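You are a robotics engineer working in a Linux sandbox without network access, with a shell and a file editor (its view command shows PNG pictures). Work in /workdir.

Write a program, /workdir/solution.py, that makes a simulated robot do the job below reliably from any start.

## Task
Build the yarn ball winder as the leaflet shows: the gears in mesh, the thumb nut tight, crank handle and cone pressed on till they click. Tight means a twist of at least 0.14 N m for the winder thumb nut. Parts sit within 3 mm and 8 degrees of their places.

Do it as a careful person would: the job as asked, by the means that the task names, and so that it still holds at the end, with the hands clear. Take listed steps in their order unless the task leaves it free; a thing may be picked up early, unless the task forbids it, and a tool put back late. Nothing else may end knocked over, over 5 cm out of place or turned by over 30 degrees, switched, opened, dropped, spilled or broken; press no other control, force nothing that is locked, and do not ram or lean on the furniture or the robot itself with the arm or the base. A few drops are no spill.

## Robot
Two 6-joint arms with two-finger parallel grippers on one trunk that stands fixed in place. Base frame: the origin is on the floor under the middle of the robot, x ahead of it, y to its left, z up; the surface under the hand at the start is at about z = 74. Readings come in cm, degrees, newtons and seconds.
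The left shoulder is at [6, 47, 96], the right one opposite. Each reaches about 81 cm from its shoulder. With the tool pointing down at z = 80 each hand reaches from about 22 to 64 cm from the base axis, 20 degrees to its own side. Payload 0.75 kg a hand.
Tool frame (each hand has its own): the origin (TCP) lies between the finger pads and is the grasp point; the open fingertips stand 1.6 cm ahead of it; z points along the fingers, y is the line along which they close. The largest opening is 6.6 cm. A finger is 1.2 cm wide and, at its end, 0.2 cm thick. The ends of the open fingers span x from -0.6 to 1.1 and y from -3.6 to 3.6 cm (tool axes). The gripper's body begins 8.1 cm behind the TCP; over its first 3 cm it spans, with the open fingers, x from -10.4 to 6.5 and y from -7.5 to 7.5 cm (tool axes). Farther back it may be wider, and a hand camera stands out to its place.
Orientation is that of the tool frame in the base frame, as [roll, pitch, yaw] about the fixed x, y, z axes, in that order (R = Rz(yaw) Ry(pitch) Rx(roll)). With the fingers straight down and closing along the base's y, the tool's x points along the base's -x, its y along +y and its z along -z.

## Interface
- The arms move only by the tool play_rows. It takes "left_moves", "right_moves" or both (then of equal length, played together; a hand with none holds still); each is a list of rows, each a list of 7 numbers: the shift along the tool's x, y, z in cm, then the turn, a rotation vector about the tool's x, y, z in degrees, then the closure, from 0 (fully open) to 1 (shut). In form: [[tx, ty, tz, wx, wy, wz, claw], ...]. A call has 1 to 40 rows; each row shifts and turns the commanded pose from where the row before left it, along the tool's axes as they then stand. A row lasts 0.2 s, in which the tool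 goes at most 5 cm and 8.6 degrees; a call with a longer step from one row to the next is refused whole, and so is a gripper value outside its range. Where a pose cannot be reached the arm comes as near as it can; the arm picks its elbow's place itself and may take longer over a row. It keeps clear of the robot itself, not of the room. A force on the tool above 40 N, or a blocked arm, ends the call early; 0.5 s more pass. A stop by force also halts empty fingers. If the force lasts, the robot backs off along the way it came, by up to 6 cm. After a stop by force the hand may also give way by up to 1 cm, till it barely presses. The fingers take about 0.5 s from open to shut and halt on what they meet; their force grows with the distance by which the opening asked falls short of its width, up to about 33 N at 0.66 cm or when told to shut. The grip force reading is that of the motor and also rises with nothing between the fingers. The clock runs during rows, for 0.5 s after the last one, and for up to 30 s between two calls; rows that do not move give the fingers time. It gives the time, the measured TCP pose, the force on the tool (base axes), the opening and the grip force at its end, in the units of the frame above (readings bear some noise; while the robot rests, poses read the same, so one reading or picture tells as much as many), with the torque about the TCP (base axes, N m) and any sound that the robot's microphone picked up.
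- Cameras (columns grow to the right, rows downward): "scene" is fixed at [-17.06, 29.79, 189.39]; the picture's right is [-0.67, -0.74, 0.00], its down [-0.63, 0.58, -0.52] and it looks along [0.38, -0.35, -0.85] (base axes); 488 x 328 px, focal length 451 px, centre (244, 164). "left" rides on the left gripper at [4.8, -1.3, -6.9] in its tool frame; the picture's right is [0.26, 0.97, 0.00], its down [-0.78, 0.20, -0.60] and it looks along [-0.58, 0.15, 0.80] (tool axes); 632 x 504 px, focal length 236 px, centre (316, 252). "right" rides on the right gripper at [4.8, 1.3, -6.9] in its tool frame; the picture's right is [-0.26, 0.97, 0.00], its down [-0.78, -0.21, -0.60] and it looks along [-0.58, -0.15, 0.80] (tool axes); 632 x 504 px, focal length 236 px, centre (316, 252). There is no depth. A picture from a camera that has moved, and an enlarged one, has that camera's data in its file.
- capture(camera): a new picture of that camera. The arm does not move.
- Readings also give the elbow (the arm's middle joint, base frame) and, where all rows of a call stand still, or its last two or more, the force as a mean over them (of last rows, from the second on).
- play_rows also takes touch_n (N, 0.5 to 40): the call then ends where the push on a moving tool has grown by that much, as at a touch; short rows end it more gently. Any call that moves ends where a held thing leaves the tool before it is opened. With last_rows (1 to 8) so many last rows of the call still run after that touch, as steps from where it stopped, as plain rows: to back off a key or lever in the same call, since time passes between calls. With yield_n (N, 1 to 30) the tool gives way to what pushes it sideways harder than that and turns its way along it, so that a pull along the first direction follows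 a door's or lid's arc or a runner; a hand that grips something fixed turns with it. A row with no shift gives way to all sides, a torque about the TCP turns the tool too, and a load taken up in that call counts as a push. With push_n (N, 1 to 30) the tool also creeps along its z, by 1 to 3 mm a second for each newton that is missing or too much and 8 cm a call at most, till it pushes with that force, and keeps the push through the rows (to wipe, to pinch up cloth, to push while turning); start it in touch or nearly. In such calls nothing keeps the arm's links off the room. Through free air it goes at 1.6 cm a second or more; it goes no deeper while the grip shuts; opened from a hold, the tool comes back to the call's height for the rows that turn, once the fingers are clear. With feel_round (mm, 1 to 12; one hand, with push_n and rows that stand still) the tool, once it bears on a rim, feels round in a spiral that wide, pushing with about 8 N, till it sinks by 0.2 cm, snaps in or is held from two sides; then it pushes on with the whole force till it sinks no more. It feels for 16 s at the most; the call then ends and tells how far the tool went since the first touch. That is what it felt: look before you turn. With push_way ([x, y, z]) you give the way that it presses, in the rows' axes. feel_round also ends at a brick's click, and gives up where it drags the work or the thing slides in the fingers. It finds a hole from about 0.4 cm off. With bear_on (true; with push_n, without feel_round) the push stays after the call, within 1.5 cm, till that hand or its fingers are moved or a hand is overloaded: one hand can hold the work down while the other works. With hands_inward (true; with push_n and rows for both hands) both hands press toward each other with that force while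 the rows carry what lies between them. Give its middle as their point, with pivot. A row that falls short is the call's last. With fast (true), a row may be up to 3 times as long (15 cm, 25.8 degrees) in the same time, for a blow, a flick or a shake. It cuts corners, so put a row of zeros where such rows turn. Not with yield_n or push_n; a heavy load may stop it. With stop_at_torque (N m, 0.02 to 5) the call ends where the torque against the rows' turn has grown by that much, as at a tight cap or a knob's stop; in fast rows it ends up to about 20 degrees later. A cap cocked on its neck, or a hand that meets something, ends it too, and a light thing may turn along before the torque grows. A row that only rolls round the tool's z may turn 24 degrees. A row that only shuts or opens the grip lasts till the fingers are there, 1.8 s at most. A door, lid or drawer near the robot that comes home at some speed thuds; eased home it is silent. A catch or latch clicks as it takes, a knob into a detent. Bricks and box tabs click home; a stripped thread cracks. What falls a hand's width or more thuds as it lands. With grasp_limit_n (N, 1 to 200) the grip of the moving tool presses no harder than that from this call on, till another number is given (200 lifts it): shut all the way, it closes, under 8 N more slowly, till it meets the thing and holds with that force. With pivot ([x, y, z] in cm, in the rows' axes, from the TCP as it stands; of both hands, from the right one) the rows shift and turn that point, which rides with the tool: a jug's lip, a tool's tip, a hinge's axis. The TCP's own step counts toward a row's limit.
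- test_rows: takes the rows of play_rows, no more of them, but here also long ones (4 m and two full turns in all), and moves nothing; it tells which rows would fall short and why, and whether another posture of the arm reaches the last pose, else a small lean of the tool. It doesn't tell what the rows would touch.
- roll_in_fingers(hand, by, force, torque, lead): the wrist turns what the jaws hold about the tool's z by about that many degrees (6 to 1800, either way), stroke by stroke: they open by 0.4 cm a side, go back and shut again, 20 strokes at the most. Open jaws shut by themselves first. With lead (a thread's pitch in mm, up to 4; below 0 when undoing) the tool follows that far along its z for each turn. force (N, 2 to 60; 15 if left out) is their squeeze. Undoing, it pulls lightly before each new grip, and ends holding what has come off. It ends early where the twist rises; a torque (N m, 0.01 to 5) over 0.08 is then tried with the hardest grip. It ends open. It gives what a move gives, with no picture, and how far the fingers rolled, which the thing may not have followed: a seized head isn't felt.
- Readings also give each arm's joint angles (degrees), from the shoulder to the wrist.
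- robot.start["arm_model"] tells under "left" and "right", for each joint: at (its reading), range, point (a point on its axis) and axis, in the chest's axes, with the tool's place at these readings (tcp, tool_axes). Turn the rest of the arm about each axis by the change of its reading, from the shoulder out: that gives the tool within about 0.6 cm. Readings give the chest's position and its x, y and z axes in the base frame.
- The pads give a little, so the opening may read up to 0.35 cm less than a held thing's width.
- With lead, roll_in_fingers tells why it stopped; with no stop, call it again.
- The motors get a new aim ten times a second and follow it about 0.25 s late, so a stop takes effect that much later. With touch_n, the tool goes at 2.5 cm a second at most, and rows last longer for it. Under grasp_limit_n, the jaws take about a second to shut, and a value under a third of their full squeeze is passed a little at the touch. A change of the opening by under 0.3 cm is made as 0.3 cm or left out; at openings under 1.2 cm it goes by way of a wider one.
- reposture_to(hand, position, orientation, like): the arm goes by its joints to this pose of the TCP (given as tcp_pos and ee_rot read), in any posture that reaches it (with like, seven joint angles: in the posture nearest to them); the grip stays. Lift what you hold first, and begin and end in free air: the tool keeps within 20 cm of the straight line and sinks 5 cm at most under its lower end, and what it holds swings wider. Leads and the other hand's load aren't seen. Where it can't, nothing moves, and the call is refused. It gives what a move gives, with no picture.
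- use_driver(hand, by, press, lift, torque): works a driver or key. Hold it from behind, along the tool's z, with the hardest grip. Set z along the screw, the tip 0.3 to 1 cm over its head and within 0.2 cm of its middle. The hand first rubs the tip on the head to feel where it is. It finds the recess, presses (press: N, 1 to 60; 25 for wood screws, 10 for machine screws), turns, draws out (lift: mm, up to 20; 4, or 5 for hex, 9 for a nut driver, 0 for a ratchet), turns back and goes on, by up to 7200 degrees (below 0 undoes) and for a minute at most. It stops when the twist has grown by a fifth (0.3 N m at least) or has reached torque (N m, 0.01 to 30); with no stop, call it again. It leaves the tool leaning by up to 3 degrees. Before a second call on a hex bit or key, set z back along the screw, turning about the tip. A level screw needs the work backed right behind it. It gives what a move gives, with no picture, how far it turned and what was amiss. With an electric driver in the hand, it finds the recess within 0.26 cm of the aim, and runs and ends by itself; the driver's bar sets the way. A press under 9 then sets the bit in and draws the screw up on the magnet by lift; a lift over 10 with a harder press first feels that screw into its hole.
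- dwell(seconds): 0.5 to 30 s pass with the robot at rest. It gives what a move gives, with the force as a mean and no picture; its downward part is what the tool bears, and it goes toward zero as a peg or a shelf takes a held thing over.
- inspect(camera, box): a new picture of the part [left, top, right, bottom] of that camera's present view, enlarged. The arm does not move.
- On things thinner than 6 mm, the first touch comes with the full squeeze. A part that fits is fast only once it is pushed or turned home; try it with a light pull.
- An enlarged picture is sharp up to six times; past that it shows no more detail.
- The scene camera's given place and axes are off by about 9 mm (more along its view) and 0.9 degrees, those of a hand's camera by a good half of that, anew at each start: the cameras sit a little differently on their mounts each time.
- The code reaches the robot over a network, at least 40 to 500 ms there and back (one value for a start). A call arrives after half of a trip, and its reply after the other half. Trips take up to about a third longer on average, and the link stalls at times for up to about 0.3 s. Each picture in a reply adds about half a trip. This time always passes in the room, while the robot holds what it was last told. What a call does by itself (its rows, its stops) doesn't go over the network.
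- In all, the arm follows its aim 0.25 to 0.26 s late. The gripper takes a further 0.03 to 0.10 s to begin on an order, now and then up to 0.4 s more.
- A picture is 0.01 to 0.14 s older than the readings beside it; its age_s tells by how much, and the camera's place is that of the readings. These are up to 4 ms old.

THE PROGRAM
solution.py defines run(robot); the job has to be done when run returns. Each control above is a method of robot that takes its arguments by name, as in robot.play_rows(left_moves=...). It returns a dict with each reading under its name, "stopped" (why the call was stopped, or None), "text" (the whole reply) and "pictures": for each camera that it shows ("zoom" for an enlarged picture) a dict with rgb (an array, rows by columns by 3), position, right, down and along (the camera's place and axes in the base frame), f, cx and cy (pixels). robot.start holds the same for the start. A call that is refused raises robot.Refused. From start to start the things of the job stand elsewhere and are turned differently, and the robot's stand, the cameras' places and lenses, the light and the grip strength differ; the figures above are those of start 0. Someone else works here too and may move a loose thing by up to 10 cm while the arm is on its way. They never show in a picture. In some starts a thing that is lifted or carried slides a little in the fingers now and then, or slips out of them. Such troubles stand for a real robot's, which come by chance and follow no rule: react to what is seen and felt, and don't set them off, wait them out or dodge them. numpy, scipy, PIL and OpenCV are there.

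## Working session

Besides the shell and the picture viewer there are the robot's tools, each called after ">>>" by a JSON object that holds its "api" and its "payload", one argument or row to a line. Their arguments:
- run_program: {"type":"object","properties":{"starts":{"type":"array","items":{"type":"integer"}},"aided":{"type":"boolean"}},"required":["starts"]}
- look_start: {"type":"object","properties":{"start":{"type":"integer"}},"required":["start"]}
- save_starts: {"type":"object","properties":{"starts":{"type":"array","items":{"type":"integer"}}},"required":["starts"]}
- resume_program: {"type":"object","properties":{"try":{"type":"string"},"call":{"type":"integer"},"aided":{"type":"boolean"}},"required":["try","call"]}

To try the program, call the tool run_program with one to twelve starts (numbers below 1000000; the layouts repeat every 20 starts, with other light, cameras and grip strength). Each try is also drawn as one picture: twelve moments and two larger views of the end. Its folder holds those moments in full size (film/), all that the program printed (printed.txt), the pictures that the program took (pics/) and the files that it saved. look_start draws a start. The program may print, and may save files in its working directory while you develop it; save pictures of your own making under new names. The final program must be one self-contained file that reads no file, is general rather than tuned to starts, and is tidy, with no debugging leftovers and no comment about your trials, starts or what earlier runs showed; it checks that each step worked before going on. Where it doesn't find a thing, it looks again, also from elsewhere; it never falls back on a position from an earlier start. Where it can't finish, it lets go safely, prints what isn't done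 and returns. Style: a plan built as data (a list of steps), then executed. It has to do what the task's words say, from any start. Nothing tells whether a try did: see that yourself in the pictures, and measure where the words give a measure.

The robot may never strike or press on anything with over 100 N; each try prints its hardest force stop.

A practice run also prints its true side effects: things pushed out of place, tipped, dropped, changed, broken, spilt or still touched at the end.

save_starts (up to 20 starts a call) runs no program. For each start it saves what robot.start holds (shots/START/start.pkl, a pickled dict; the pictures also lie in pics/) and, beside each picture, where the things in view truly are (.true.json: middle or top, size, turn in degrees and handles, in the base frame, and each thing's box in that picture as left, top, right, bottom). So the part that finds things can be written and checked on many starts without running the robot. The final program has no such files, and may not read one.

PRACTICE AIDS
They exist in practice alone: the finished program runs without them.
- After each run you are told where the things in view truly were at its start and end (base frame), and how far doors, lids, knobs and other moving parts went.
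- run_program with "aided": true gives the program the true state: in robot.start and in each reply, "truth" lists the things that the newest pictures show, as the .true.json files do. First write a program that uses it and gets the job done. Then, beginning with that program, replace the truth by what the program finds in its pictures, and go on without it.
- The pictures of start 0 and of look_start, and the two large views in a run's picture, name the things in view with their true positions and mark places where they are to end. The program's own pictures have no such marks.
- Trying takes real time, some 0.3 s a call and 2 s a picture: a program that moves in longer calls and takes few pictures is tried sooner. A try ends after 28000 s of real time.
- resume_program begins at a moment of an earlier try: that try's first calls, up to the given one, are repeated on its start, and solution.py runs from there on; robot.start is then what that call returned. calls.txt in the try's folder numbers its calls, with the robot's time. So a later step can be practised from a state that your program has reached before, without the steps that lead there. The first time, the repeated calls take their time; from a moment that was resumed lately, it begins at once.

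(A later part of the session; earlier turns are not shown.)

```bash
cd /workdir && cat m/j_*.py
```

```text
# ---------------------------------------------------------------- measuring close up

SEEN, FAINTLY_SEEN = 0.36, 0.28
BETWEEN_PADS = np.array([[x, 0, z] for x in (-0.4, 0.2, 0.9) for z in np.arange(-1.4, 1.7, 0.5)])
NUT_COLLAR = Shape().lathe([(0.7, 0.05), (0.7, 1.2)], outline=0).ring(0.76, 0)


def turned(part, turns):
    """The part's pose turned about its middle by each of the rotation vectors (degrees)."""
    return [twist(np.r_[0, 0, 0, turn * DEG], part.middle) @ part.pose for turn in turns]


def spins_of(part):
    """The turns about its own axis (degrees) by which a toothed part may have crept."""
    return (0, -4, 4, 8) if part.kind in TOOTHED else (0,)


def best_fit(views, kind, starts, weight, screens):
    """The best fit from any of the starts; one that is reversed from the first has to be clearly better."""
    fits = [fit(views, kind.shape, start, weight, screens, slack=0.3) for start in starts]
    best = max(fits, key=lambda found: found.score + 0.04 * found.pose[:3, 2] @ starts[0][:3, 2])
    return best._replace(pose=best_twin(views, kind, best.pose, screens, loyalty=3))


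def spun(kind, pose):
    """The pose, turned about its own axis over the pitch of the thing's teeth."""
    return [pose @ frame(rot_z(spin - kind.spins[2])) for spin in kind.spins] if kind in TOOTHED else [pose]


def by_collar(view, pose, screens):
    """The nut's pose or its reverse, by whether the face that the camera sees has the faint collar."""
    facing = unit(view.eye - pose[:3, 3]) @ pose[:3, 2]
    collar_seen = pose if facing < 0 else end_for_end(NUT, pose)
    agreement = agreement_in(view, NUT_COLLAR, collar_seen, screens, faint=0.1)
    if abs(facing) < 0.5 or len(agreement) < 16 or 0.2 < agreement.mean() < 0.35:
        return pose
    return pose if (facing < 0) == (agreement.mean() > 0.3) else end_for_end(NUT, pose)


def measure_loose(bench, part, reach):
    """Measures a part that should lie within reach of its known place, though perhaps the other way round."""
    kind, view, screens = part.kind, look(bench.arm, surroundings(part, reach)), bench.others(part)
    lies = abs(part.pose[2, 2]) < 0.7
    headings = range(-12, 13, 4) if lies or kind is GUIDE else [0]
    poses = [pose for other in turned(part, np.outer(headings, UP)) for pose in spun(kind, other)]
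    starts = [part.pose] + search(view, part.shape, poses, reach, screens)[:3]
    if kind is CRANK and lies:
        starts += search(view, part.shape, [end_for_end(kind, pose) for pose in poses], reach, screens)[:2]
    found = best_fit([view], kind, starts, rest_weight(kind, part.pose, 0.4), screens)
    note("loose", part, found)
    if found.score < SEEN:
        bench.lose(part)
        raise Setback(f"the {part.name} is not where it was")
    pose = by_collar(view, found.pose, screens) if kind is NUT else found.pose
    part.put(levelled(kind, surfaced(view, kind, pose)))


def measure_held(bench):
    """Measures how the part sits in the fingers, where it may have slid or swung; returns the view."""
    arm, part = bench.arm, bench.arm.held
    view, closing = look(arm, surroundings(part, 1.3)), arm.pose[:3, 1]
    across, askew = np.cross(part.pose[:3, 2], closing), np.arcsin(part.pose[:3, 2] @ closing) / DEG
    straighter = np.linspace(0, -askew, int(abs(askew) / 6) + 1) if abs(askew) < 60 else [0]
    against_pads = np.r_[0, 0, 0, across] / (0.7 * DEG if abs(askew) < 6 else 4 * DEG)
    fits = []
    for swings, reach, enough in ((range(-18, 19, 6), 0.8, 0.5), (range(-64, 65, 8), 1.8, 0)):
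        turns = [swing * closing + angle * unit(across) for swing in swings for angle in straighter]
        poses = [pose @ frame(rot_z(spin * DEG)) for pose in turned(part, turns) for spin in spins_of(part)]
        starts = [part.pose] + [pose for pose in search(view, part.shape, poses, reach, level=False)
                                if part.shape.distance(apply(invert(pose) @ arm.pose, BETWEEN_PADS)).min() < 0.1][:3]
        fits.append(best_fit([view], part.kind, starts, spread(0.3, 5) + np.outer(against_pads, against_pads),
                             bench.others(part)))
        if fits[-1].score > enough:
            break
    found = fits[-1] if fits[-1].score > fits[0].score + 0.08 else fits[0]
    note("held", part, found)
    if found.score > FAINTLY_SEEN:
        part.put(found.pose, arm)
    return view


def measure_winder(bench, close_view):
    """Measures how the gears on the base are turned, and then the base together with them."""
    base, whole = bench.base, base_shape()
    views = [look(bench.arm, surroundings(base, 0.5)), close_view]
    gears = [thing for thing in bench.things if thing.fitted and thing.kind in (LARGE_GEAR, SMALL_GEAR)]
    for gear in gears:
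        riders = [thing for thing in bench.things if thing.carrier is gear and thing.kind is CRANK]
        shape = Shape().add(gear.shape, frame())
        for rider in riders:
            shape.add(rider.shape, rider.local)
        found = best_fit(views, gear.kind._replace(shape=shape), spun(gear.kind, gear.pose),
                         spread(0.15, (0.3, 0.3, 5)), bench.others(gear, *riders))
        note("gear", gear, found)
        if found.score > SEEN and found.count > 30:
            gear.local = frame(rot_z(heading_of(invert(base.pose) @ found.pose)), gear.local[:3, 3])
        whole.add(gear.shape, gear.local)
    found = fit(views, whole, base.pose, spread(0.15, 0.3), bench.others(base, *gears), bench.home, slack=0.3)
    note("base", base, found)
    base.put(found.pose)


def put_on_seat(bench, part, height):
    """Notes that the part stands on the axis of its seat at that height."""
    host = bench.named(part.seat.host)[0]
    turn = rot_z(heading_of(invert(host.pose) @ part.pose))
    part.put(host.pose @ frame(turn, part.seat.place + height * UP), host)


def height_over_seat(bench, part):
    """Measures how far above its place a part on the winder is, from elsewhere if need be."""
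    arm, seat, screens = bench.arm, part.seat, bench.others(part)
    put_on_seat(bench, part, seat.catch)
    for vantage in [None, *varied(arm, vantages(bench, arm, part.middle, 18), 2)]:
        if vantage is not None:
            bench.travel(arm, vantage)
        view = look(arm, surroundings(part, 1.5))
        measure_winder(bench, view)
        starts = [part.pose @ frame(rot_z(spin * DEG), (0, 0, height - seat.catch))
                  for height in np.arange(0, seat.depth, 0.1) for spin in spins_of(part)]
        starts.sort(key=lambda pose: -agreement_in(view, part.shape, pose, screens).sum())
        found = best_fit([view], part.kind, starts[:5], spread((0.05, 0.05, 0.5), (1, 1, 5)), screens)
        height = found.pose[2, 3] - part.pose[2, 3] + seat.catch
        note("over", part, found, height)
        if found.score > SEEN and height > -0.35:
            part.put(found.pose)
            put_on_seat(bench, part, height)
            return height
    bench.lose(part)
    raise Setback(f"the {part.name} does not sit on the winder as it should")


# ---------------------------------------------------------------- taking and leaving parts

EMPTY = 0.7
HOPS = [0.06 * np.sqrt(n) * rot_z(2.4 * n)[0] for n in (0, 0, *range(1, 15))]


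def take(bench, move):
    """Closes in on the part, looking again on the way, grips it and lifts it free."""
    arm, part = move.arm, move.part
    planned = part.pose @ move.grasp
    part.tried.append(planned)
    bench.travel(arm, backed(planned, STAND_OFFS[0]))
    arm.grip(move.opening)
    for stand_off, reach in zip(STAND_OFFS, (1.5, 0.6)):
        arm.settle(backed(part.pose @ move.grasp, stand_off), within=0.3)
        measure_loose(bench, part, reach)
        drift = difference(part.pose @ move.grasp, planned, planned[:3, 3])
        if np.linalg.norm(drift[:3]) > 1.2 or np.linalg.norm(drift[3:]) > 12 * DEG:
            raise Setback(f"the {part.name} lies otherwise than it did")
    tool = part.pose @ move.grasp
    arm.settle(tool, within=0.12, tries=3, step=0.6)
    note("arrive", arm.pose[:3, 3] - tool[:3, 3])
    if np.linalg.norm((arm.pose - tool)[:3, 3]) > 0.7:
        raise Setback(f"the fingers are held up near the {part.name}")
    arm.grip(0)
    note("grip", arm.opening, move.width)
    if not max(move.width - 0.6, EMPTY) < arm.opening < move.opening - 0.25:
        raise Setback(f"the fingers have missed the {part.name}")
    part.put(part.pose, arm)
    arm.held, part.tried = part, []
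    lift_free(bench)
    measure_held(bench)


def lift_free(bench):
    arm, part = bench.arm, bench.arm.held
    shift = way_out(bench, arm, part, arm.pose, moving_points(round(arm.opening, 1), part, part.local))
    if shift.any():
        note("way out", part, shift)
        arm.settle(shifted(arm.pose, shift + 0.4 * UP), within=0.2, tries=2, step=0.4)
    arm.glide(shifted(arm.pose, UP * (lift_of(part) + 0.5)), step=0.4, must=True)
    part.seat = None


def bring(arm, pose, **how):
    """Settles the hand so that the part which it holds has this pose."""
    arm.settle(pose @ invert(arm.held.local), arm.held.local[:3, 3], **how)


def let_go(arm, opening):
    arm.follow([arm.joints])
    arm.held.put(arm.held.pose)
    arm.held = None
    arm.grip(opening)


def withdraw(bench):
    """Draws the hand back along its fingers: by 4 cm, or further where that is free. If it is backed up, it rises."""
    arm = bench.arm
    tools = np.array([backed(arm.pose, by) for by in (4, 6, 8)] + [shifted(arm.pose, 4 * UP)])
    room = bench.room(tools, hand_points(round(arm.opening, 1)))
    free = (room > 0) & (joint_room(joints_for(arm.shoulder, tools)) > 0)
    backed_up = room[0] < min(room[-1], 0) - 0.5
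    arm.glide(tools[-1 if backed_up else np.cumprod(free[1:3]).sum()], step=0.6, must=True)


def set_down(bench, move):
    """Puts the held part on the table."""
    arm, part = move.arm, move.part
    above = shifted(move.goal, UP * rise_at(None))
    bench.travel(arm, above @ invert(part.local))
    measure_held(bench)
    bring(arm, above, within=0.2)
    arm.glide(shifted(move.goal, -0.3 * UP) @ invert(part.local), step=0.25)
    note("down", part.pose[:3, 3] - move.goal[:3, 3], difference(part.pose, move.goal, part.middle)[3:] / DEG)
    let_go(arm, move.opening)
    part.put(move.goal)
    part.halts, part.misses = part.halts + 1, 0
    withdraw(bench)
    if rest_near(part.kind, move.goal) is None:
        bench.lose(part)
    else:
        measure_loose(bench, part, 1.0)


def seated_pose(bench, move):
    """Of the poses that the part may have on its seat, the one nearest to the move's goal."""
    return max(seated_poses(bench, move.seat), key=lambda pose: np.trace(pose[:3, :3].T @ move.goal[:3, :3]))


def goal_in_view(bench, move):
    """Measures the held part and the winder in the same picture; returns the seated pose."""
    measure_winder(bench, measure_held(bench))
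    return seated_pose(bench, move)


def line_up(bench, move, aside):
    """Holds the part just above the way in to its seat, but for aside; returns the pose that it then aims at."""
    arm, part = move.arm, move.part
    for _ in range(4):
        goal = shifted(goal_in_view(bench, move), aside)
        above = shifted(goal, UP * rise_at(move.seat))
        miss = difference(above, part.pose, part.pose[:3, 3])
        note("miss", miss[:3], miss[3:] / DEG)
        if np.linalg.norm(miss[:3]) < 0.35 and np.linalg.norm(miss[3:]) < 1.5 * DEG:
            break
        if np.linalg.norm(miss[3:]) > 15 * DEG:
            raise Setback(f"the {part.name} has swung in the fingers")
        bring(arm, above, within=0.08, step=0.5)
    bring(arm, shifted(goal, UP * (move.seat.depth + 0.35)), within=0.08, tries=3, step=0.2)
    if np.linalg.norm((part.pose - goal)[:2, 3]) > 1:
        raise Setback(f"the {part.name} does not come over its place")
    note("lined", part.pose[:3, 3] - goal[:3, 3])
    return goal


def lower(bench, move, goal, height, step):
    """Lowers the held part to that height over the goal; returns the height at which it is then seen."""
    arm, part = move.arm, move.part
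    arm.glide(shifted(goal, UP * height) @ invert(part.local), step)
    goal = goal_in_view(bench, move)
    note("lower", height, part.pose[:3, 3] - goal[:3, 3], difference(part.pose, goal, goal[:3, 3])[3:] / DEG, arm.reply[arm.side + "_wrist_force"])
    return part.pose[2, 3] - goal[2, 3]


def insert(bench, move):
    """Finds the way in, in hops; lowers the part as far as it slides by itself, and lets go of it."""
    arm, part, seat = move.arm, move.part, move.seat
    travel = seat.depth - seat.catch
    part.seat = seat
    bench.travel(arm, shifted(move.goal, UP * rise_at(seat)) @ invert(part.local))
    part.misses += 1
    for either in bench.arms:
        either.heard = ""
    for hop in HOPS:
        goal = line_up(bench, move, hop)
        if lower(bench, move, goal, seat.depth - 0.65, 0.1) < seat.depth - min(0.26, 0.4 * travel):
            break
        arm.glide(shifted(arm.pose, UP * HOVER), step=0.3)
    else:
        raise Setback(f"the {part.name} does not find its way in")
    if travel > 0.65 and lower(bench, move, seated_pose(bench, move), seat.catch - 0.2, 0.2) > seat.depth - 0.7:
        raise Setback(f"the {part.name} does not slide on")
    let_go(arm, move.opening)
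    withdraw(bench)


def perform(bench, move):
    """Does the next half of a move: the taking, or, with the part in hand, the leaving."""
    note("move", move.part, move.arm.side, "held" if move.arm.held else "take", "seat" if move.seat else "table", round(lean_of(move.part.pose @ move.grasp)), round(lean_of(move.goal @ move.grasp)), float(move.cost), float(move.opening), move.part.middle, move.goal[:3, 3], round(tilt_of(move.goal) / DEG))
    if move.arm.held is None:
        take(bench, move)
    elif move.seat:
        insert(bench, move)
    else:
        set_down(bench, move)


def shove(bench, arm, start, end):
    """Lowers the shut fingertips beside a part, and pushes it along the table."""
    bench.travel(arm, shifted(start, 3 * UP))
    arm.grip(0)
    arm.settle(shifted(start, UP), FINGERTIP, within=0.1, tries=3)
    for tool in (start, end, shifted((start + end) / 2, 3 * UP)):
        arm.glide(tool, step=0.2)
        note("drag", apply(arm.pose, FINGERTIP) - apply(tool, FINGERTIP), arm.reply[arm.side + "_wrist_force"])


def dislodge(bench, parts):
    """Has parts that no hand can take sought anew. One that was seen there before is first pushed aside."""
    for part in parts:
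        way = bench.times_in_vain(part) and way_to_shove(bench, part)
        if way:
            shove(bench, *way)
        bench.lose(part)


def put_on(bench, kind, seat):
    """Sees to it that a part of this kind stands on the seat, as far down as it slides by itself; returns it."""
    for _ in range(12):
        if bench.lost or not bench.loose(kind):
            seek_missing(bench)
        parts = bench.loose(kind)
        if not parts:
            raise Setback(f"the {kind.name} is nowhere to be seen")
        for part in parts:
            if part.seat is seat and height_over_seat(bench, part) < seat.catch + 0.3:
                return part
        move = choose_move(bench, parts, seat)
        if move is None:
            dislodge(bench, [] if bench.arm.held else parts)
            raise Setback(f"there is no way to move the {kind.name}")
        perform(bench, move)
    raise Setback(f"the {kind.name} does not get to its place")


def recover(bench):
    """Gets the hand free after a setback. It keeps a part that it still holds."""
    arm, part = bench.arm, bench.arm.held
    arm.anchor()
    low = arm.pose[2, 3] < HIGH_FLOOR + 5
    if part:
        if part.seat and np.linalg.norm((part.middle - seat_place(bench, part.seat))[:2]) > 3:
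            part.seat = None
        arm.grip(0)
        if arm.opening > EMPTY:
            return lift_free(bench) if low or part.seat else None
        let_go(arm, 3)
        if not part.seat:
            bench.lose(part)
    elif arm.claw == 1:
        arm.grip(arm.opening + 1)
    if low:
        withdraw(bench)
```

```bash
cd /workdir && cat m/i_planning.py
```

```text
# ---------------------------------------------------------------- planning a move

# host: the name of what the part sits on. place: where, in the host's frame. depth: how far it slides on.
# turns: gives the turns about its axis that the part may have there.
# catch: how far above its place it stops until it is screwed or pressed home. lean: the hand's greatest lean there.
Seat = namedtuple("Seat", "host place depth turns catch lean", defaults=(0.0, 90))

# grasp: the tool's pose in the part's frame. width: the part's, between the fingers.
# opening: that of the fingers as they come and go. goal: the pose that the part is to have.
# seat: the seat in which the move ends; None for a halt on the table.
Move = namedtuple("Move", "part arm grasp width opening cost goal seat", defaults=(None, None))

STAND_OFFS = (8.0, 3.0)
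HOVER = 0.7
FINGER_GAPS = ((1.3, 0.0), (0.6, 3.0))
PAD_MIDDLE = 0.2
FINGERTIP = np.array([0.35, 0, 1.6])
SHIFTS_OUT = np.concatenate([np.zeros((1, 3))] + [circle(reach, 0, 12) for reach in (1.5, 3, 5)])
DETOUR_COST, DEAD_END_COST, TILT_COST, SHAKY_COST, TOPPLING_COST = 1.5, 12.0, 2.5, 5.0, 60.0
MISS_COST, RETRY_COST = 12.0, 1.5


def any_turn(bench):
    return around(24)


def either_way(bench):
    return around(2)


def pin_outwards(bench):
    """The large gear's turns that keep its pin away from the small gear."""
    return np.arange(-105, 106, 7.5) * DEG


def in_mesh(bench):
    """The small gear's turns at which its teeth fall between those of the large gear."""
    large = heading_of(invert(bench.base.pose) @ bench.named(LARGE_GEAR.name)[0].pose)
    return (np.pi - 32 * large) / 14 + around(14)


def seat_place(bench, seat):
    return apply(bench.named(seat.host)[0].pose, seat.place)


def seated_poses(bench, seat):
    place = seat_place(bench, seat)
    return np.array([frame(bench.base.pose[:3, :3] @ rot_z(turn), place) for turn in seat.turns(bench)])


@cache
def hand_hull(opening):
    points = hand_points(opening)
    return points[ConvexHull(points[:, :3]).vertices]


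def above_table(tools, opening):
    hull = hand_hull(opening)
    return (tools[:, 2, :3] @ hull[:, :3].T - hull[:, 3]).min(1) + tools[:, 2, 3] > LOW_FLOOR


def grasps_of(part, grip, opening):
    """The tool's poses in the part's frame, with the fingertips as deep as the part and its support allow."""
    def depth(height, tool):
        corner = abs(tool[2, :2]) @ [0.67, opening / 2 + 0.3]
        return (height - 0.17 - corner) / max(-tool[2, 2], 0.01)

    aim = np.array([0, 0, grip.height])
    above_support = apply(part.pose, aim)[2] - apply(part.pose, part.shape.corners)[:, 2].min()
    grasps = []
    for skew, side, lean in product(grip.skews, around(grip.sides), np.union1d(grip.leans, np.negative(grip.leans))):
        own = frame(rot_x(skew * DEG) @ rot_z(side) @ rot_y(np.pi - lean * DEG), aim)
        deep = min(depth(grip.height - grip.floor, own), depth(above_support, part.pose @ own), grip.depth)
        if deep > 0.35 and (part.pose @ own)[2, 2] < 0.1 and (not skew or tilt_of(part.pose) > 45 * DEG):
            grasps.append(own @ frame(place=(-PAD_MIDDLE, 0, deep - 1.6)))
    grasps = np.array(grasps).reshape(-1, 4, 4)
    return grasps[above_table(part.pose @ grasps, opening)]


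def lean_of(tools):
    return np.arccos(np.clip(-tools[..., 2, 2], -1, 1)) / DEG


def lean_cost(tools, easy_lean):
    """Leaning costs a little, and soon a lot once the hand comes down near the table."""
    return (lean_of(tools) / easy_lean) ** 2 + (np.maximum(lean_of(tools) - 50, 0) / 12) ** 2


def lift_of(part):
    """How far the part has to rise before it is free."""
    return 1.0 + (part.seat.depth if part.seat else 1.6 if part.kind is GUIDE else 0.2)


def stations_cost(arm, stations):
    """The strain of working through the stations, and the joint angles at the first."""
    joints = [joints_for(arm.shoulder, tools) - arm.errors[:6] for tools in stations]
    usable = np.all([(abs(q - joints[0]).max(-1) < 45 * DEG) & (wall_room(arm, q) > 0) for q in joints], axis=0)
    return np.where(usable, np.max([strain(q) for q in joints], axis=0), np.inf), joints[0]


def crowding(bench, stations, points, left_out=()):
    """The cost of little room around the hand: high if it may graze something, infinite if it would hit it."""
    room = np.min([bench.room(tools, points, left_out) for tools in stations], axis=0)
    return np.interp(room, (-0.3, -0.01, 0, 0.4), (25, 10, 0.4, 0), left=np.inf)


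def taking_costs(bench, arm, picks, lift, points, left_out=()):
    """For each tool pose, the cost of closing in on it and lifting a part from there."""
    stations = [picks, shifted(picks, UP * lift)] + [backed(picks, by) for by in STAND_OFFS]
    costs = stations_cost(arm, stations)[0]
    usable = np.isfinite(costs)
    if usable.any():
        costs[usable] += crowding(bench, [tools[usable] for tools in stations], points, left_out)
    return 0.7 * costs + lean_cost(picks, 60)


def grips_on(bench, part, gap):
    """All the ways in which a hand could grip the part as it lies, whatever is around it."""
    for grip in part.kind.grips:
        opening = round(grip.width + grip.spare + gap, 2)
        grasps = grasps_of(part, grip, opening)
        for arm in bench.arms if len(grasps) else ():
            yield Move(part, arm, grasps, grip.width, opening, grip.cost)


def ways_to_take(bench, part, gap):
    """The grips on the part that are in reach and clear of everything; for a held part, the one that it is in."""
    if part.carrier in bench.arms:
        arm = part.carrier
        return [Move(part, arm, invert(part.local), arm.opening, min(round(arm.opening + gap, 1), FULL_OPENING), 0.0)]
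    ways = []
    for grips in () if bench.arm.held else grips_on(bench, part, gap):
        picks = part.pose @ grips.grasp
        costs = taking_costs(bench, grips.arm, picks, lift_of(part), hand_points(grips.opening))
        for tried in part.tried:
            costs += RETRY_COST * (np.linalg.norm(picks - tried, axis=1) < (0.4, 0.4, 0.4, 1)).all(1)
        ways += [grips._replace(grasp=grasp, cost=grips.cost + cost)
                 for grasp, cost in zip(grips.grasp, costs) if np.isfinite(cost)]
    return ways


def blindness(way):
    """The cost of a grip in which the camera looks along a tall part, so that its lower end is hidden."""
    eye, heights = (way.grasp @ way.arm.given_mount)[:3, 3], way.part.shape.corners[:, 2]
    return 0.5 * np.ptp(heights) * max(1 - np.arctan2(np.hypot(*eye[:2]), eye[2] - heights.min()) / (20 * DEG), 0)


def rise_at(seat):
    """From how far above its goal a part comes straight down: on a seat, or (None) on the table."""
    return HOVER + (seat.depth if seat else 0.6)


def free_turn(part, grasp):
    """The turn about its own axis with which a round part is set down, so that the fingers come from above."""
    return frame(rot_z(0 if part.kind in (GUIDE, LARGE_GEAR) else -np.arctan2(grasp[1, 2], grasp[0, 2])))


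def ways_to_goals(way, goals, penalties, seat, count=40):
    """The cheapest moves that begin with this grip and end within reach and above the table."""
    if not seat:
        goals = goals @ free_turn(way.part, way.grasp)
    tools = goals @ way.grasp
    cost, joints = stations_cost(way.arm, [tools, shifted(tools, UP * rise_at(seat)), backed(tools, 4)])
    cost += lean_cost(tools, 25) + blindness(way) if seat else lean_cost(tools, 60)
    cost[(lean_of(tools) > (seat.lean if seat else 90) + 1) | ~above_table(tools, way.opening)] = np.inf
    cost += way.cost + penalties + 0.03 * abs(joints - joints_for(way.arm.shoulder, way.part.pose @ way.grasp)).sum(-1)
    return [way._replace(goal=goals[k], cost=cost[k], seat=seat)
            for k in np.argsort(cost)[:count] if np.isfinite(cost[k])]


def placing_cost(bench, move):
    """The move's cost, with that of the crowding where it ends. The part may fall the last little way."""
    tool = shifted(move.goal @ move.grasp, 0.2 * UP)
    stations = np.array([tool, shifted(tool, UP * rise_at(move.seat)), backed(tool, 4)])
    return move.cost + crowding(bench, [stations], hand_points(move.opening), [move.part]).max()


def way_out(bench, arm, part, tool, points):
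    """The least level shift after which the gripped part can rise: none, unless it lies under something."""
    for shift in () if part.seat or part.kind is GUIDE else SHIFTS_OUT:
        path = np.r_[np.outer(np.linspace(0, 1, 5), shift) + 0.3 * UP, shift + np.outer(np.arange(1, 6, 0.7), UP)]
        tools = np.array([shifted(tool, step) for step in path])
        if joint_room(joints_for(arm.shoulder, tools[4])) > 0 or not shift.any():
            room = bench.room(tools, points, [part])
            if room.min() > min(room[0], 0.3) - 0.1 and (room[5:].min() > 0.4 or not shift.any()):
                return shift
    return np.zeros(3)


def has_route(bench, move):
    part, lifted = move.part, move.part.pose @ move.grasp
    points = moving_points(round(move.width, 1), part, invert(move.grasp))
    if not move.arm.held:
        lifted = shifted(lifted, way_out(bench, move.arm, part, lifted, points) + UP * lift_of(part))
    return bench.route(move.arm, lifted, shifted(move.goal @ move.grasp, UP * rise_at(move.seat)), points, [part])


def best_move(bench, part, goals, penalties, seat=None):
    """The cheapest way to take the part and bring it to one of the goals; or None."""
    best = None
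    for gap, surcharge in FINGER_GAPS:
        if not len(goals) or (best and best.cost < surcharge + 2):
            break
        moves = [move for way in ways_to_take(bench, part, gap)
                 for move in ways_to_goals(way, goals, penalties + surcharge, seat)]
        routes = 0
        for move in sorted(moves, key=lambda option: option.cost)[:1500]:
            to_beat = best.cost - 0.02 if best else np.inf
            if routes > 25 or move.cost > to_beat:
                break
            move = move._replace(cost=placing_cost(bench, move))
            if move.cost < to_beat:
                routes += 1
                best = move if has_route(bench, move) else best
    return best


def onward_costs(bench, part, poses, goals, penalties, seat=None):
    """For poses in which the part rests alike, the cost of bringing it from there to one of the goals."""
    there, costs = Thing(part.kind, poses[0]), np.full(len(poses), np.inf)
    for grips in grips_on(bench, there, FINGER_GAPS[0][0]):
        if grips.cost >= 2:
            continue
        moves = [move._replace(part=part) for grasp in grips.grasp
                 for move in ways_to_goals(grips._replace(grasp=grasp), goals, penalties, seat, 3)]
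        good = {}
        for move in sorted(moves, key=lambda option: option.cost)[:150]:
            lean = round(lean_of(move.grasp)), np.sign(move.grasp[2, 0]), part.kind is GUIDE and round(move.grasp[0, 1])
            if len(good) < 8 and lean not in good and placing_cost(bench, move) < move.cost + 1:
                good[lean] = move
        for move in good.values():
            costs = np.minimum(costs, move.cost + taking_costs(bench, move.arm, poses @ move.grasp, lift_of(there),
                                                               hand_points(move.opening)[::5], [part]))
    return costs


def as_held(part, places):
    """Poses of a held part that sits too askew to be set down neatly: the hand points down, as low as it can."""
    points = moving_points(FULL_OPENING, part, part.local)
    tools = np.array([hand_pose(place, n * 30, 0) for n, place in enumerate(places)])
    tools[:, 2, 3] += (points[:, 2] + points[:, 3]).max()
    return tools @ part.local @ invert(free_turn(part, invert(part.local)))


def resting_places(bench, part, seat):
    """Poses on free parts of the table, each with the cost of going on from there."""
    kind, shoulder = part.kind, bench.arms[0].shoulder
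    places = np.array([[x, y, TABLE] for x in np.arange(26, 60, 2.5) for y in np.arange(-52, 12, 2.5)])
    gaps = np.min([thing.shape.distance(apply(invert(thing.pose), places + UP * height))
                   for thing in bench.others(part) for height in (0.5, 4)], axis=0)
    gaps = np.minimum(gaps, places[:, 0] - bench.edge - 1.5) - kind.shape.radius
    costs = 0.3 * np.maximum(5 - gaps, 0) + 0.012 * np.linalg.norm(places - part.middle, axis=1)
    remote = (np.maximum(abs(np.linalg.norm((places - shoulder)[:, :2], axis=1) - 43) - 5, 0) / 8) ** 2
    chosen = []
    for index in np.argsort(costs + 0.3 * remote):
        if gaps[index] > 1.5 and all(np.linalg.norm(places[index] - places[other]) > 3 for other in chosen):
            chosen.append(index)
    chosen = np.repeat(chosen[:50], 12).astype(int)
    goals, penalties = np.zeros((0, 4, 4)), np.zeros(0)
    for rest in sorted(kind.rests, key=tilt_of) if len(chosen) else ():
        poses = np.array([resting(kind, rest, places[index], n * 30 * DEG) for n, index in enumerate(chosen)])
        onward = onward_costs(bench, part, poses, seated_poses(bench, seat), 0, seat) if seat else np.inf
        if seat and len(goals) and onward.min() > penalties.min() + DETOUR_COST + 1:
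            easiest = np.argsort(penalties)[:100]
            by_detour = onward_costs(bench, part, poses, goals[easiest], penalties[easiest] + DETOUR_COST)
            onward = np.minimum(onward, by_detour)
        onward = np.minimum(onward, DEAD_END_COST + remote[chosen] + TILT_COST * tilt_of(rest))
        shaky = SHAKY_COST * (kind is GUIDE and tilt_of(rest) < DEG)
        goals, penalties = np.r_[goals, poses], np.r_[penalties, costs[chosen] + onward + shaky]
    if len(chosen) and part.carrier in bench.arms:
        goals, penalties = np.r_[goals, as_held(part, places[chosen])], np.r_[penalties, costs[chosen] + TOPPLING_COST]
    return goals, penalties


def move_aside(bench, part, seat=None):
    """A move to a free place on the table; if a seat is given, to one from which that is easily reached."""
    return best_move(bench, part, *resting_places(bench, part, seat))


def next_move(bench, part, seat):
    """The move to the seat; or to a halt on the table, if that makes the seat much easier to reach; or None."""
    direct = best_move(bench, part, seated_poses(bench, seat), MISS_COST * part.misses, seat)
    standing_guide = part.kind is GUIDE and tilt_of(part.pose) < 45 * DEG
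    reluctance = 0.5 + DETOUR_COST * max(part.halts - 1, 0) + 14 * standing_guide
    if direct and direct.cost < reluctance + 2:
        return direct
    aside = move_aside(bench, part, seat)
    return aside if aside and (not direct or aside.cost + reluctance < direct.cost) else direct


def by_either_end(bench, part, seat):
    """The next move for a spacer on its rim, for which either end will do as the top."""
    options = []
    for pose in (part.pose, end_for_end(part.kind, part.pose)):
        part.put(pose)
        options.append((next_move(bench, part, seat), pose))
    move, pose = min(options, key=lambda option: option[0].cost if option[0] else np.inf)
    part.put(pose)
    return move


def choose_move(bench, parts, seat):
    """The best move for one of the parts; failing that, one that takes a neighbour out of the way; or None."""
    held = [bench.arm.held] if bench.arm.held else []
    on_rim = [part for part in parts if part.kind is SPACER and tilt_of(part.pose) > 45 * DEG and not held]
    moves = [(by_either_end if part in on_rim else next_move)(bench, part, seat)
             for part in parts if part in held or not held]
    if not any(moves):
        others = held or [thing for thing in bench.loose() if thing not in parts and thing.kind is not GUIDE
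                          and thing.halts < 3 and min(gap_between(thing, other) for other in [*parts, bench.base]) < 4]
        moves = [move_aside(bench, thing) for thing in others]
    return min(filter(None, moves), key=lambda move: move.cost, default=None)


def gap_between(a, b):
    return min(one.shape.distance(skin_points(other, invert(one.pose) @ other.pose)[:, :3]).min()
               for one, other in ((a, b), (b, a)))


def in_the_way(bench, part, stand_ins):
    """Whether the part lies on something, or the stand-ins would touch it or shut it in."""
    if rest_near(part.kind, part.pose, TABLE) is None:
        return True
    return bool(stand_ins) and (min(gap_between(part, other) for other in stand_ins) < 1 or not move_aside(bench, part))


def clearing_move(bench, seats):
    """Builds the winder in thought; returns a move for the first part that has to make room, or None."""
    things, stand_ins = bench.things, []
    for kind, seat in seats:
        for part in bench.loose(kind) if kind is not GUIDE else ():
            bench.things = stand_ins + things
            places = in_the_way(bench, part, stand_ins) and resting_places(bench, part, seat)
            bench.things = things
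            move = places and best_move(bench, part, *places)
            if move:
                return move
        bench.things = stand_ins + things
        poses = seated_poses(bench, seat)
        bench.things = things
        stand_ins.append(Thing(kind, poses[len(poses) // 2]))
    return None


def top_of(part):
    return apply(part.pose, UP * part.shape.corners[:, 2].max())


def fingertip_way(bench, part, clear, touching, lean):
    """The cost, the arm and the pose (shut fingertips at the origin) for passing the places clear of and at the part."""
    hands = np.array([hand_pose((0, 0, 0), heading, tilt) @ frame(place=-FINGERTIP)
                      for heading in range(-180, 180, 15) for tilt in range(-lean, lean + 1, 8)])
    clear, touching = [[shifted(hands, place) for place in places] for places in (clear, touching)]
    costs = np.maximum(crowding(bench, clear, hand_points(0)), crowding(bench, touching, hand_points(0), [part]))
    costs = np.array([costs + lean_cost(hands, 15) + stations_cost(arm, touching + clear)[0] for arm in bench.arms])
    arm, hand = np.unravel_index(costs.argmin(), costs.shape)
    return costs.min(), bench.arms[arm], hands[hand]


def slides_of(bench, part):
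    """The level shifts, best first, by which the part can slide freely to where a hand can take it."""
    pose, options = part.pose, []
    for shift in SHIFTS_OUT[np.linalg.norm(SHIFTS_OUT, axis=1) > 2]:
        slide = np.array([shifted(pose, share * shift) for share in np.linspace(0, 1, 6)])
        room = bench.room(slide, skin_points(part, frame()), [part])
        part.put(slide[-1])
        if room.min() > min(room[0], 0.2) - 0.1 and part.middle[0] > bench.edge + part.shape.radius + 1:
            costs = [way.cost for way in ways_to_take(bench, part, FINGER_GAPS[0][0])]
            options += [(min(costs), shift)] if costs else []
    part.put(pose)
    return [shift for _, shift in sorted(options, key=lambda option: option[0])]


def way_to_shove(bench, part):
    """The arm, and the poses from and to which its shut fingertips push the part to a better place; or None."""
    middle = np.r_[part.middle[:2], TABLE + 0.4]
    for shift in slides_of(bench, part):
        behind = ((middle - skin_points(part, part.pose)[:, :3]) @ unit(shift)).max()
        start, end = middle - (behind + 1.1) * unit(shift), middle - (behind + 0.4) * unit(shift) + shift
        cost, arm, hand = fingertip_way(bench, part, [start, start + 3 * UP], [end, (start + end) / 2], 64)
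        if cost < 25:
            return arm, shifted(hand, start), shifted(hand, end)
    return None
```

```bash
cd /workdir && cat m/c_arm.py m/g_bench.py
```

```text
# ---------------------------------------------------------------- the arms

UPPER_ARM, FOREARM, HAND, ELBOW_BEND = 30.585, 30.0, 19.98, 11.227 * DEG
JOINT_LOW = np.array([-150, -95, 24, -168, 10, -168]) * DEG
JOINT_HIGH = np.array([150, 69, 165, 168, 120, 168]) * DEG
FULL_OPENING = 6.6


def chain(shoulder, q):
    """The place and axis of each of the six joints, and the tool's pose."""
    waist = rot_z(q[0])
    elbow = shoulder + UPPER_ARM * (waist @ rot_y(q[1] + ELBOW_BEND))[:, 2]
    forearm = waist @ rot_y(q[1] + q[2])
    wrist = elbow + FOREARM * forearm[:, 2]
    rolled = forearm @ rot_z(q[3])
    tool = rolled @ rot_y(q[4]) @ rot_z(q[5])
    places = np.array([shoulder, shoulder, elbow, wrist, wrist, wrist])
    axes = np.array([UP, waist[:, 1], waist[:, 1], forearm[:, 2], rolled[:, 1], tool[:, 2]])
    return places, axes, frame(tool, wrist + HAND * tool[:, 2])


def joints_for(shoulder, poses):
    """Joint angles for a pose or a stack of poses; the arm comes out straight where it is too short."""
    turn = poses[..., :3, :3]
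    wrist = poses[..., :3, 3] - HAND * turn[..., 2] - shoulder
    reach = np.clip(np.linalg.norm(wrist, axis=-1), 1, UPPER_ARM + FOREARM - 1e-9)
    waist = np.arctan2(wrist[..., 1], wrist[..., 0])
    lift = (np.arctan2(np.hypot(wrist[..., 0], wrist[..., 1]), wrist[..., 2]) - ELBOW_BEND
            - np.arccos((UPPER_ARM ** 2 + reach ** 2 - FOREARM ** 2) / (2 * UPPER_ARM * reach)))
    elbow = np.arccos((reach ** 2 - UPPER_ARM ** 2 - FOREARM ** 2) / (2 * UPPER_ARM * FOREARM)) + ELBOW_BEND
    forearm = Rotation.from_euler("ZY", np.stack([waist, lift + elbow], -1)).as_matrix()
    rest = np.swapaxes(forearm, -1, -2) @ turn
    return np.stack([waist, lift, elbow, np.arctan2(rest[..., 1, 2], rest[..., 0, 2]),
                     np.arccos(np.clip(rest[..., 2, 2], -1, 1)),
                     np.arctan2(rest[..., 2, 1], -rest[..., 2, 0])], -1)


def joint_room(q):
    """How far the nearest joint is from the end of its usable range."""
    return np.minimum(q - JOINT_LOW, JOINT_HIGH - q).min(-1)


def gravity_load(shoulder, q):
    """The torque of the arm's own weight on each joint, in N m."""
    places, axes, tool = chain(shoulder, q)
    elbow, wrist = places[2], places[3]
    load = np.zeros(6)
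    for mass, centre, joints in ((0.8, 0.35 * shoulder + 0.65 * elbow, 2), (0.73, 0.37 * elbow + 0.63 * wrist, 3),
                                 (0.73, apply(tool, (-0.9, 0, -10.3)), 6)):
        lever = (centre - places[:joints]) / 100
        load[:joints] += 9.81 * mass * (axes[:joints, 1] * lever[:, 0] - axes[:joints, 0] * lever[:, 1])
    return load


class Arm:
    """One arm: what its readings mean, and how its soft joints are brought to a pose.

    errors holds the joints' offsets (6), their give under the arm's weight (6), and the twist
    of the camera on its mount (6).
    lag is reading minus order for each joint when it last moved up (row 0) or down (row 1).
    """

    def __init__(self, robot, side):
        self.robot, self.side = robot, side
        self.shoulder = np.array(robot.start["chest position"]) + [6, 47 if side == "left" else -47, 0]
        self.errors = np.zeros(18)
        self.lag = np.array([[-0.15, 0.25, 0.05, -0.08, -0.2, -0.2], [0.18, 1.6, 0.5, 0.12, 0.35, 0.2]]) * DEG
        self.falling = np.zeros(6, bool)
        self.claw, self.held, self.heard = 0.0, None, ""
        self.read(robot.start)
        self.order = self.joints
        picture = robot.start["pictures"][side]
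        self.given_mount = invert(chain(self.shoulder, self.joints)[2]) @ camera_of(picture)
        self.focal, self.picture_size = picture["f"], np.array(np.shape(picture["rgb"])[1::-1])

    def read(self, reply):
        turn = Rotation.from_euler("xyz", reply[self.side + "_ee_rot"], degrees=True).as_matrix()
        self.joints = joints_for(self.shoulder, frame(turn, reply[self.side + "_tcp_pos"]))
        self.opening = reply[self.side + "_gripper_width"]
        self.heard += str(reply.get("heard") or "")
        self.reply = reply

    def misreading(self, q, errors):
        return errors[:6] + errors[6:12] * gravity_load(self.shoulder, q)

    def tool_at(self, q, errors):
        return chain(self.shoulder, q + self.misreading(q, errors))[2]

    def mount(self, errors):
        return twist(errors[12:], self.given_mount[:3, 3]) @ self.given_mount

    @property
    def pose(self):
        """Where the tool truly is."""
        return self.tool_at(self.joints, self.errors)

    def joints_at(self, pose):
        """The joint readings at which the tool truly has this pose."""
        q = joints_for(self.shoulder, pose)
        return q - self.misreading(q - self.misreading(q, self.errors), self.errors)

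    def rows_to(self, orders):
        """Rows that lead through the ordered joint angles, each within the limits of one row."""
        rows, last = [], self.order
        for order in orders:
            for count in range(1, 60):
                poses = [chain(self.shoulder, last + (order - last) * k / count)[2] for k in range(count + 1)]
                steps = [invert(a) @ b for a, b in zip(poses, poses[1:])]
                steps = np.array([np.r_[step[:3, 3], turn_vector(step[:3, :3]) / DEG] for step in steps])
                if (np.linalg.norm(steps.reshape(-1, 2, 3), axis=2) < (4.8, 8.4)).all():
                    break
            rows += [[*map(float, step), self.claw] for step in steps]
            last = order
        return rows

    def play(self, orders, rest=1):
        rows, short = self.rows_to(orders) + [[0.0] * 6 + [self.claw]] * rest, False
        for first in range(0, len(rows), 40):
            self.read(self.robot.play_rows(**{self.side + "_moves": rows[first:first + 40]}))
            short |= "out of reach" in self.reply["text"]
            if self.reply["stopped"]:
                why = self.reply["stopped"]
                self.anchor()
                raise Setback(f"the {self.side} arm {why}")
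        if short:
            self.anchor()
        elif len(orders):
            self.order = orders[-1]

    def anchor(self):
        """Makes the commanded pose known again by ordering the pose that the arm already has."""
        self.order = self.joints
        try:
            self.read(self.robot.reposture_to(hand=self.side, position=list(self.reply[self.side + "_tcp_pos"]),
                                              orientation=list(self.reply[self.side + "_ee_rot"])))
        except self.robot.Refused:
            pass

    def follow(self, path, rest=1):
        """Leads the joint readings along the path, ordering each joint ahead by its friction."""
        orders, last = [], self.joints
        for q in path:
            moves = abs(q - last) > 0.05 * DEG
            self.falling = np.where(moves, q < last, self.falling)
            last = np.where(moves, q, last)
            orders.append(q - np.where(self.falling, self.lag[1], self.lag[0]))
        self.play(orders, rest)

    def learn_lag(self):
        """Call this after a gentle move through free air."""
        surprise = self.joints - self.order - np.where(self.falling, self.lag[1], self.lag[0])
        self.lag += np.clip(surprise, -DEG, DEG) * np.where([~self.falling, self.falling], 0.8, 0.4)
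        self.lag[1] = np.maximum(self.lag[1], self.lag[0] + 0.1 * DEG)

    def glide(self, goal, step=1.0, must=False):
        """Moves the tool along a straight line, step cm a row. If it must, it goes as near as it can."""
        start = self.pose
        way = difference(goal, start, start[:3, 3])
        count = int(max(np.linalg.norm(way[:3]) / step, np.linalg.norm(way[3:]) / (4 * DEG))) + 1
        shares = np.r_[np.arange(1, count) / count, 1 - 0.3 / count, 1]
        path = np.array([self.joints_at(twist(way * share, start[:3, 3]) @ start) for share in shares])
        if joint_room(path).min() < -6 * DEG and not must:
            raise Setback(f"the {self.side} arm cannot reach that far")
        self.follow(np.clip(path, JOINT_LOW - 7 * DEG, JOINT_HIGH + 7 * DEG))

    def settle(self, goal, point=(0, 0, 0), within=0.05, tries=5, step=1.0):
        """Glides to the goal through free air and corrects until the given point of the tool is there."""
        for _ in range(tries):
            self.glide(goal, step)
            self.learn_lag()
            miss = apply(self.pose, point) - apply(goal, point)
            if np.hypot(*miss[:2]) < within and abs(miss[2]) < 2 * within:
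                break

    def roll(self, angle, step, **stop):
        """Turns the wrist alone, by step a row; returns whether a stop ended the turn."""
        count = int(np.ceil(abs(angle) / step))
        rows = [[0.0] * 5 + [float(angle / count / DEG), self.claw]] * count + [[0.0] * 6 + [self.claw]]
        self.read(self.robot.play_rows(**{self.side + "_moves": rows}, **stop))
        self.order = self.joints if self.reply["stopped"] else self.order + np.r_[np.zeros(5), angle]
        return bool(self.reply["stopped"])

    def push(self, force):
        """Presses straight down with that force."""
        self.read(self.robot.play_rows(**{self.side + "_moves": [[0.0] * 6 + [self.claw]] * 8},
                                       push_n=force, push_way=[float(share) for share in -self.pose[2, :3]]))

    def grip(self, opening):
        self.claw = float(np.clip(1 - opening / FULL_OPENING, 0, 1))
        self.play([], rest=2)



# ---------------------------------------------------------------- moving among the things

WALL = -62.0
LOW_FLOOR, HIGH_FLOOR = TABLE - 0.3, TABLE + 12
ROBOT_DECK = Kind("robot's deck", Shape().box((-20, 18.5), (-62, 62), (80.5, 83.5)), None, 0, UPRIGHT)
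PARKING = {"left": hand_pose((27, 33, 106), -15, 0), "right": hand_pose((27, -36, 106), 15, 0)}
TRAVEL_LEVELS = (0, 79, 81, 83, 86, 90, 95, 100, 106)

# back: how far the hand first draws back along its fingers. aside: how far the way is then shifted.
# The room around the hand has to grow by widening for each cm that it is from either end, up to margin.
Detour = namedtuple("Detour", "back aside widening margin")
PLAIN_WAYS = [Detour(back, np.zeros(3), widening, 1) for back in (0, 8) for widening in (0.2, 0.03)]
ALL_WAYS = PLAIN_WAYS + [Detour(0, aside, 0.03, margin) for margin in (0.4, 0.1)
                         for aside in np.r_[np.zeros((1, 3)), circle(8, 0, 4)]]


class Bench:
    """The two arms and everything that is known to stand around them.

    arm is the one at work. The hands stay above floor, which is high while things are being sought.
    edge is the x at which the table begins. mirages are the places where a part was sought in vain.
    home is where the calibration put the base; each close look at the base may shift it a little from there.
    """

    def __init__(self, robot):
        self.robot = robot
        self.arms = [Arm(robot, "right"), Arm(robot, "left")]
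        self.things = [Thing(ROBOT_DECK, frame())]
        self.floor = HIGH_FLOOR
        self.base = self.home = self.edge = self.lost = None
        self.mirages = []

    def named(self, name):
        return [thing for thing in self.things if thing.name == name]

    def others(self, *left_out):
        return [thing for thing in self.things if thing not in left_out]

    def loose(self, kind=None):
        return [thing for thing in self.things if thing.kind.grips and not thing.fitted and kind in (None, thing.kind)]

    def times_in_vain(self, part):
        """How often such a part has been given up at this very place."""
        return sum(near_twins(part, other) for other in self.mirages)

    def lose(self, part):
        """Forgets where the part is, but for a hint as to where to look first."""
        part.put(part.pose)
        self.lost = part
        self.mirages.append(part)
        self.things = self.others(part, *self.named(HOLDER.name) * (part.kind is GUIDE))

    def room(self, tools, points, left_out=()):
        """For each tool pose, by how much the points (x, y, z, room needed) stay clear of everything."""
        places = np.einsum("kij,nj->kni", tools[:, :3, :3], points[:, :3]) + tools[:, None, :3, 3]
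        gaps = np.minimum(places[..., 2] - self.floor, places[..., 1] - WALL)
        for thing in self.others(*left_out):
            local = apply(invert(thing.pose), places)
            near = ((local > thing.shape.corners.min(0) - 3) & (local < thing.shape.corners.max(0) + 3)).all(-1)
            if near.any():
                gaps[near] = np.minimum(gaps[near], thing.shape.distance(local[near]))
        return np.minimum(gaps - points[:, 3], 2).min(1)

    def route(self, arm, start, goal, points, left_out=(), detours=PLAIN_WAYS):
        """The lowest clear way between two tool poses, as joint angles at its corners; or None."""
        ends = np.array([start, goal])
        at_ends = self.room(ends, points, left_out) - 0.15
        for (back, aside, widening, margin), level in product(detours, TRAVEL_LEVELS):
            if 0 < level < ends[:, 2, 3].min():
                continue
            drawn_back = backed(start, back)
            raised = [shifted(pose, aside + UP * max(level - pose[2, 3], 0)) for pose in (drawn_back, goal)]
            middle = [np.clip(arm.joints_at(pose), JOINT_LOW, JOINT_HIGH) for pose in (drawn_back, *raised)]
            corners = [arm.joints_at(start), *middle, arm.joints_at(goal)]
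            path = np.array(eased(corners, 1.5 * DEG))
            if wall_room(arm, path).min() < min(*wall_room(arm, path[[0, -1]]), 0) - 0.3:
                continue
            tools = np.array([arm.tool_at(q, arm.errors) for q in path])
            gone = np.linalg.norm(tools[:, None, :3, 3] - ends[:, :3, 3], axis=2)
            if (self.room(tools, points, left_out) >= np.minimum((at_ends + widening * gone).min(1), margin)).all():
                return corners
        return None

    def travel(self, arm, goal):
        """Takes the hand, with whatever it holds, to the goal; the other hand gets out of its way first."""
        for other in self.arms:
            if other is not arm and np.linalg.norm((other.pose - PARKING[other.side])[:3, 3]) > 4:
                self.arm = other
                self.go(other, PARKING[other.side])
        self.arm = arm
        self.go(arm, goal)

    def go(self, arm, goal):
        points = moving_points(round(arm.opening, 1), arm.held, arm.held and arm.held.local)
        corners = self.route(arm, arm.pose, goal, points, [arm.held], ALL_WAYS)
        if corners is None:
            raise Setback(f"the {arm.side} hand has no clear way")
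        arm.follow(eased(corners, (3 if arm.held else 4) * DEG), rest=2)
        arm.learn_lag()


def near_twins(a, b):
    return a.kind is b.kind and np.linalg.norm(a.middle - b.middle) < 1.5


def eased(corners, step):
    """Joint angles along the corners, about step apart, slowing down at each corner."""
    path = [corners[0]]
    for a, b in zip(corners, corners[1:]):
        span = abs((b - a) * [1, 1, 1, 0.6, 0.6, 0.5]).max()
        if span > 0.05 * DEG:
            shares = np.linspace(0, 1, int(span / step) + 4)[1:]
            path += [a + (b - a) * share ** 2 * (3 - 2 * share) for share in shares]
    return path


def skin_points(thing, pose):
    """Points all over the thing at this pose; they need no room around them."""
    skin = apply(pose, np.r_[thing.shape.corners, thing.shape.points])
    return np.c_[skin, np.zeros(len(skin))]


def moving_points(opening, held=None, local=None):
    """The points of the hand, and of the thing that it holds at the pose local."""
    if held is None:
        return hand_points(opening)
    return np.r_[hand_points(opening), skin_points(held, local)]


def wall_room(arm, q):
    """By how much the upper arm keeps further from the wall than it has to."""
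    swing = np.sin(q[..., 0]) * np.sin(q[..., 1] + ELBOW_BEND * (q[..., 1] > 0))
    return arm.shoulder[1] + UPPER_ARM * swing - WALL - 6


def strain(q):
    """The cost of a posture: it rises near the ends of the joints' ranges, and is infinite beyond them."""
    room = np.minimum(q - JOINT_LOW, JOINT_HIGH - q).clip(-DEG) / DEG
    return np.where(room.min(-1) > -1, (np.exp(-room / 10) + 8 * np.exp(-room / 1.5)).sum(-1), np.inf)
```

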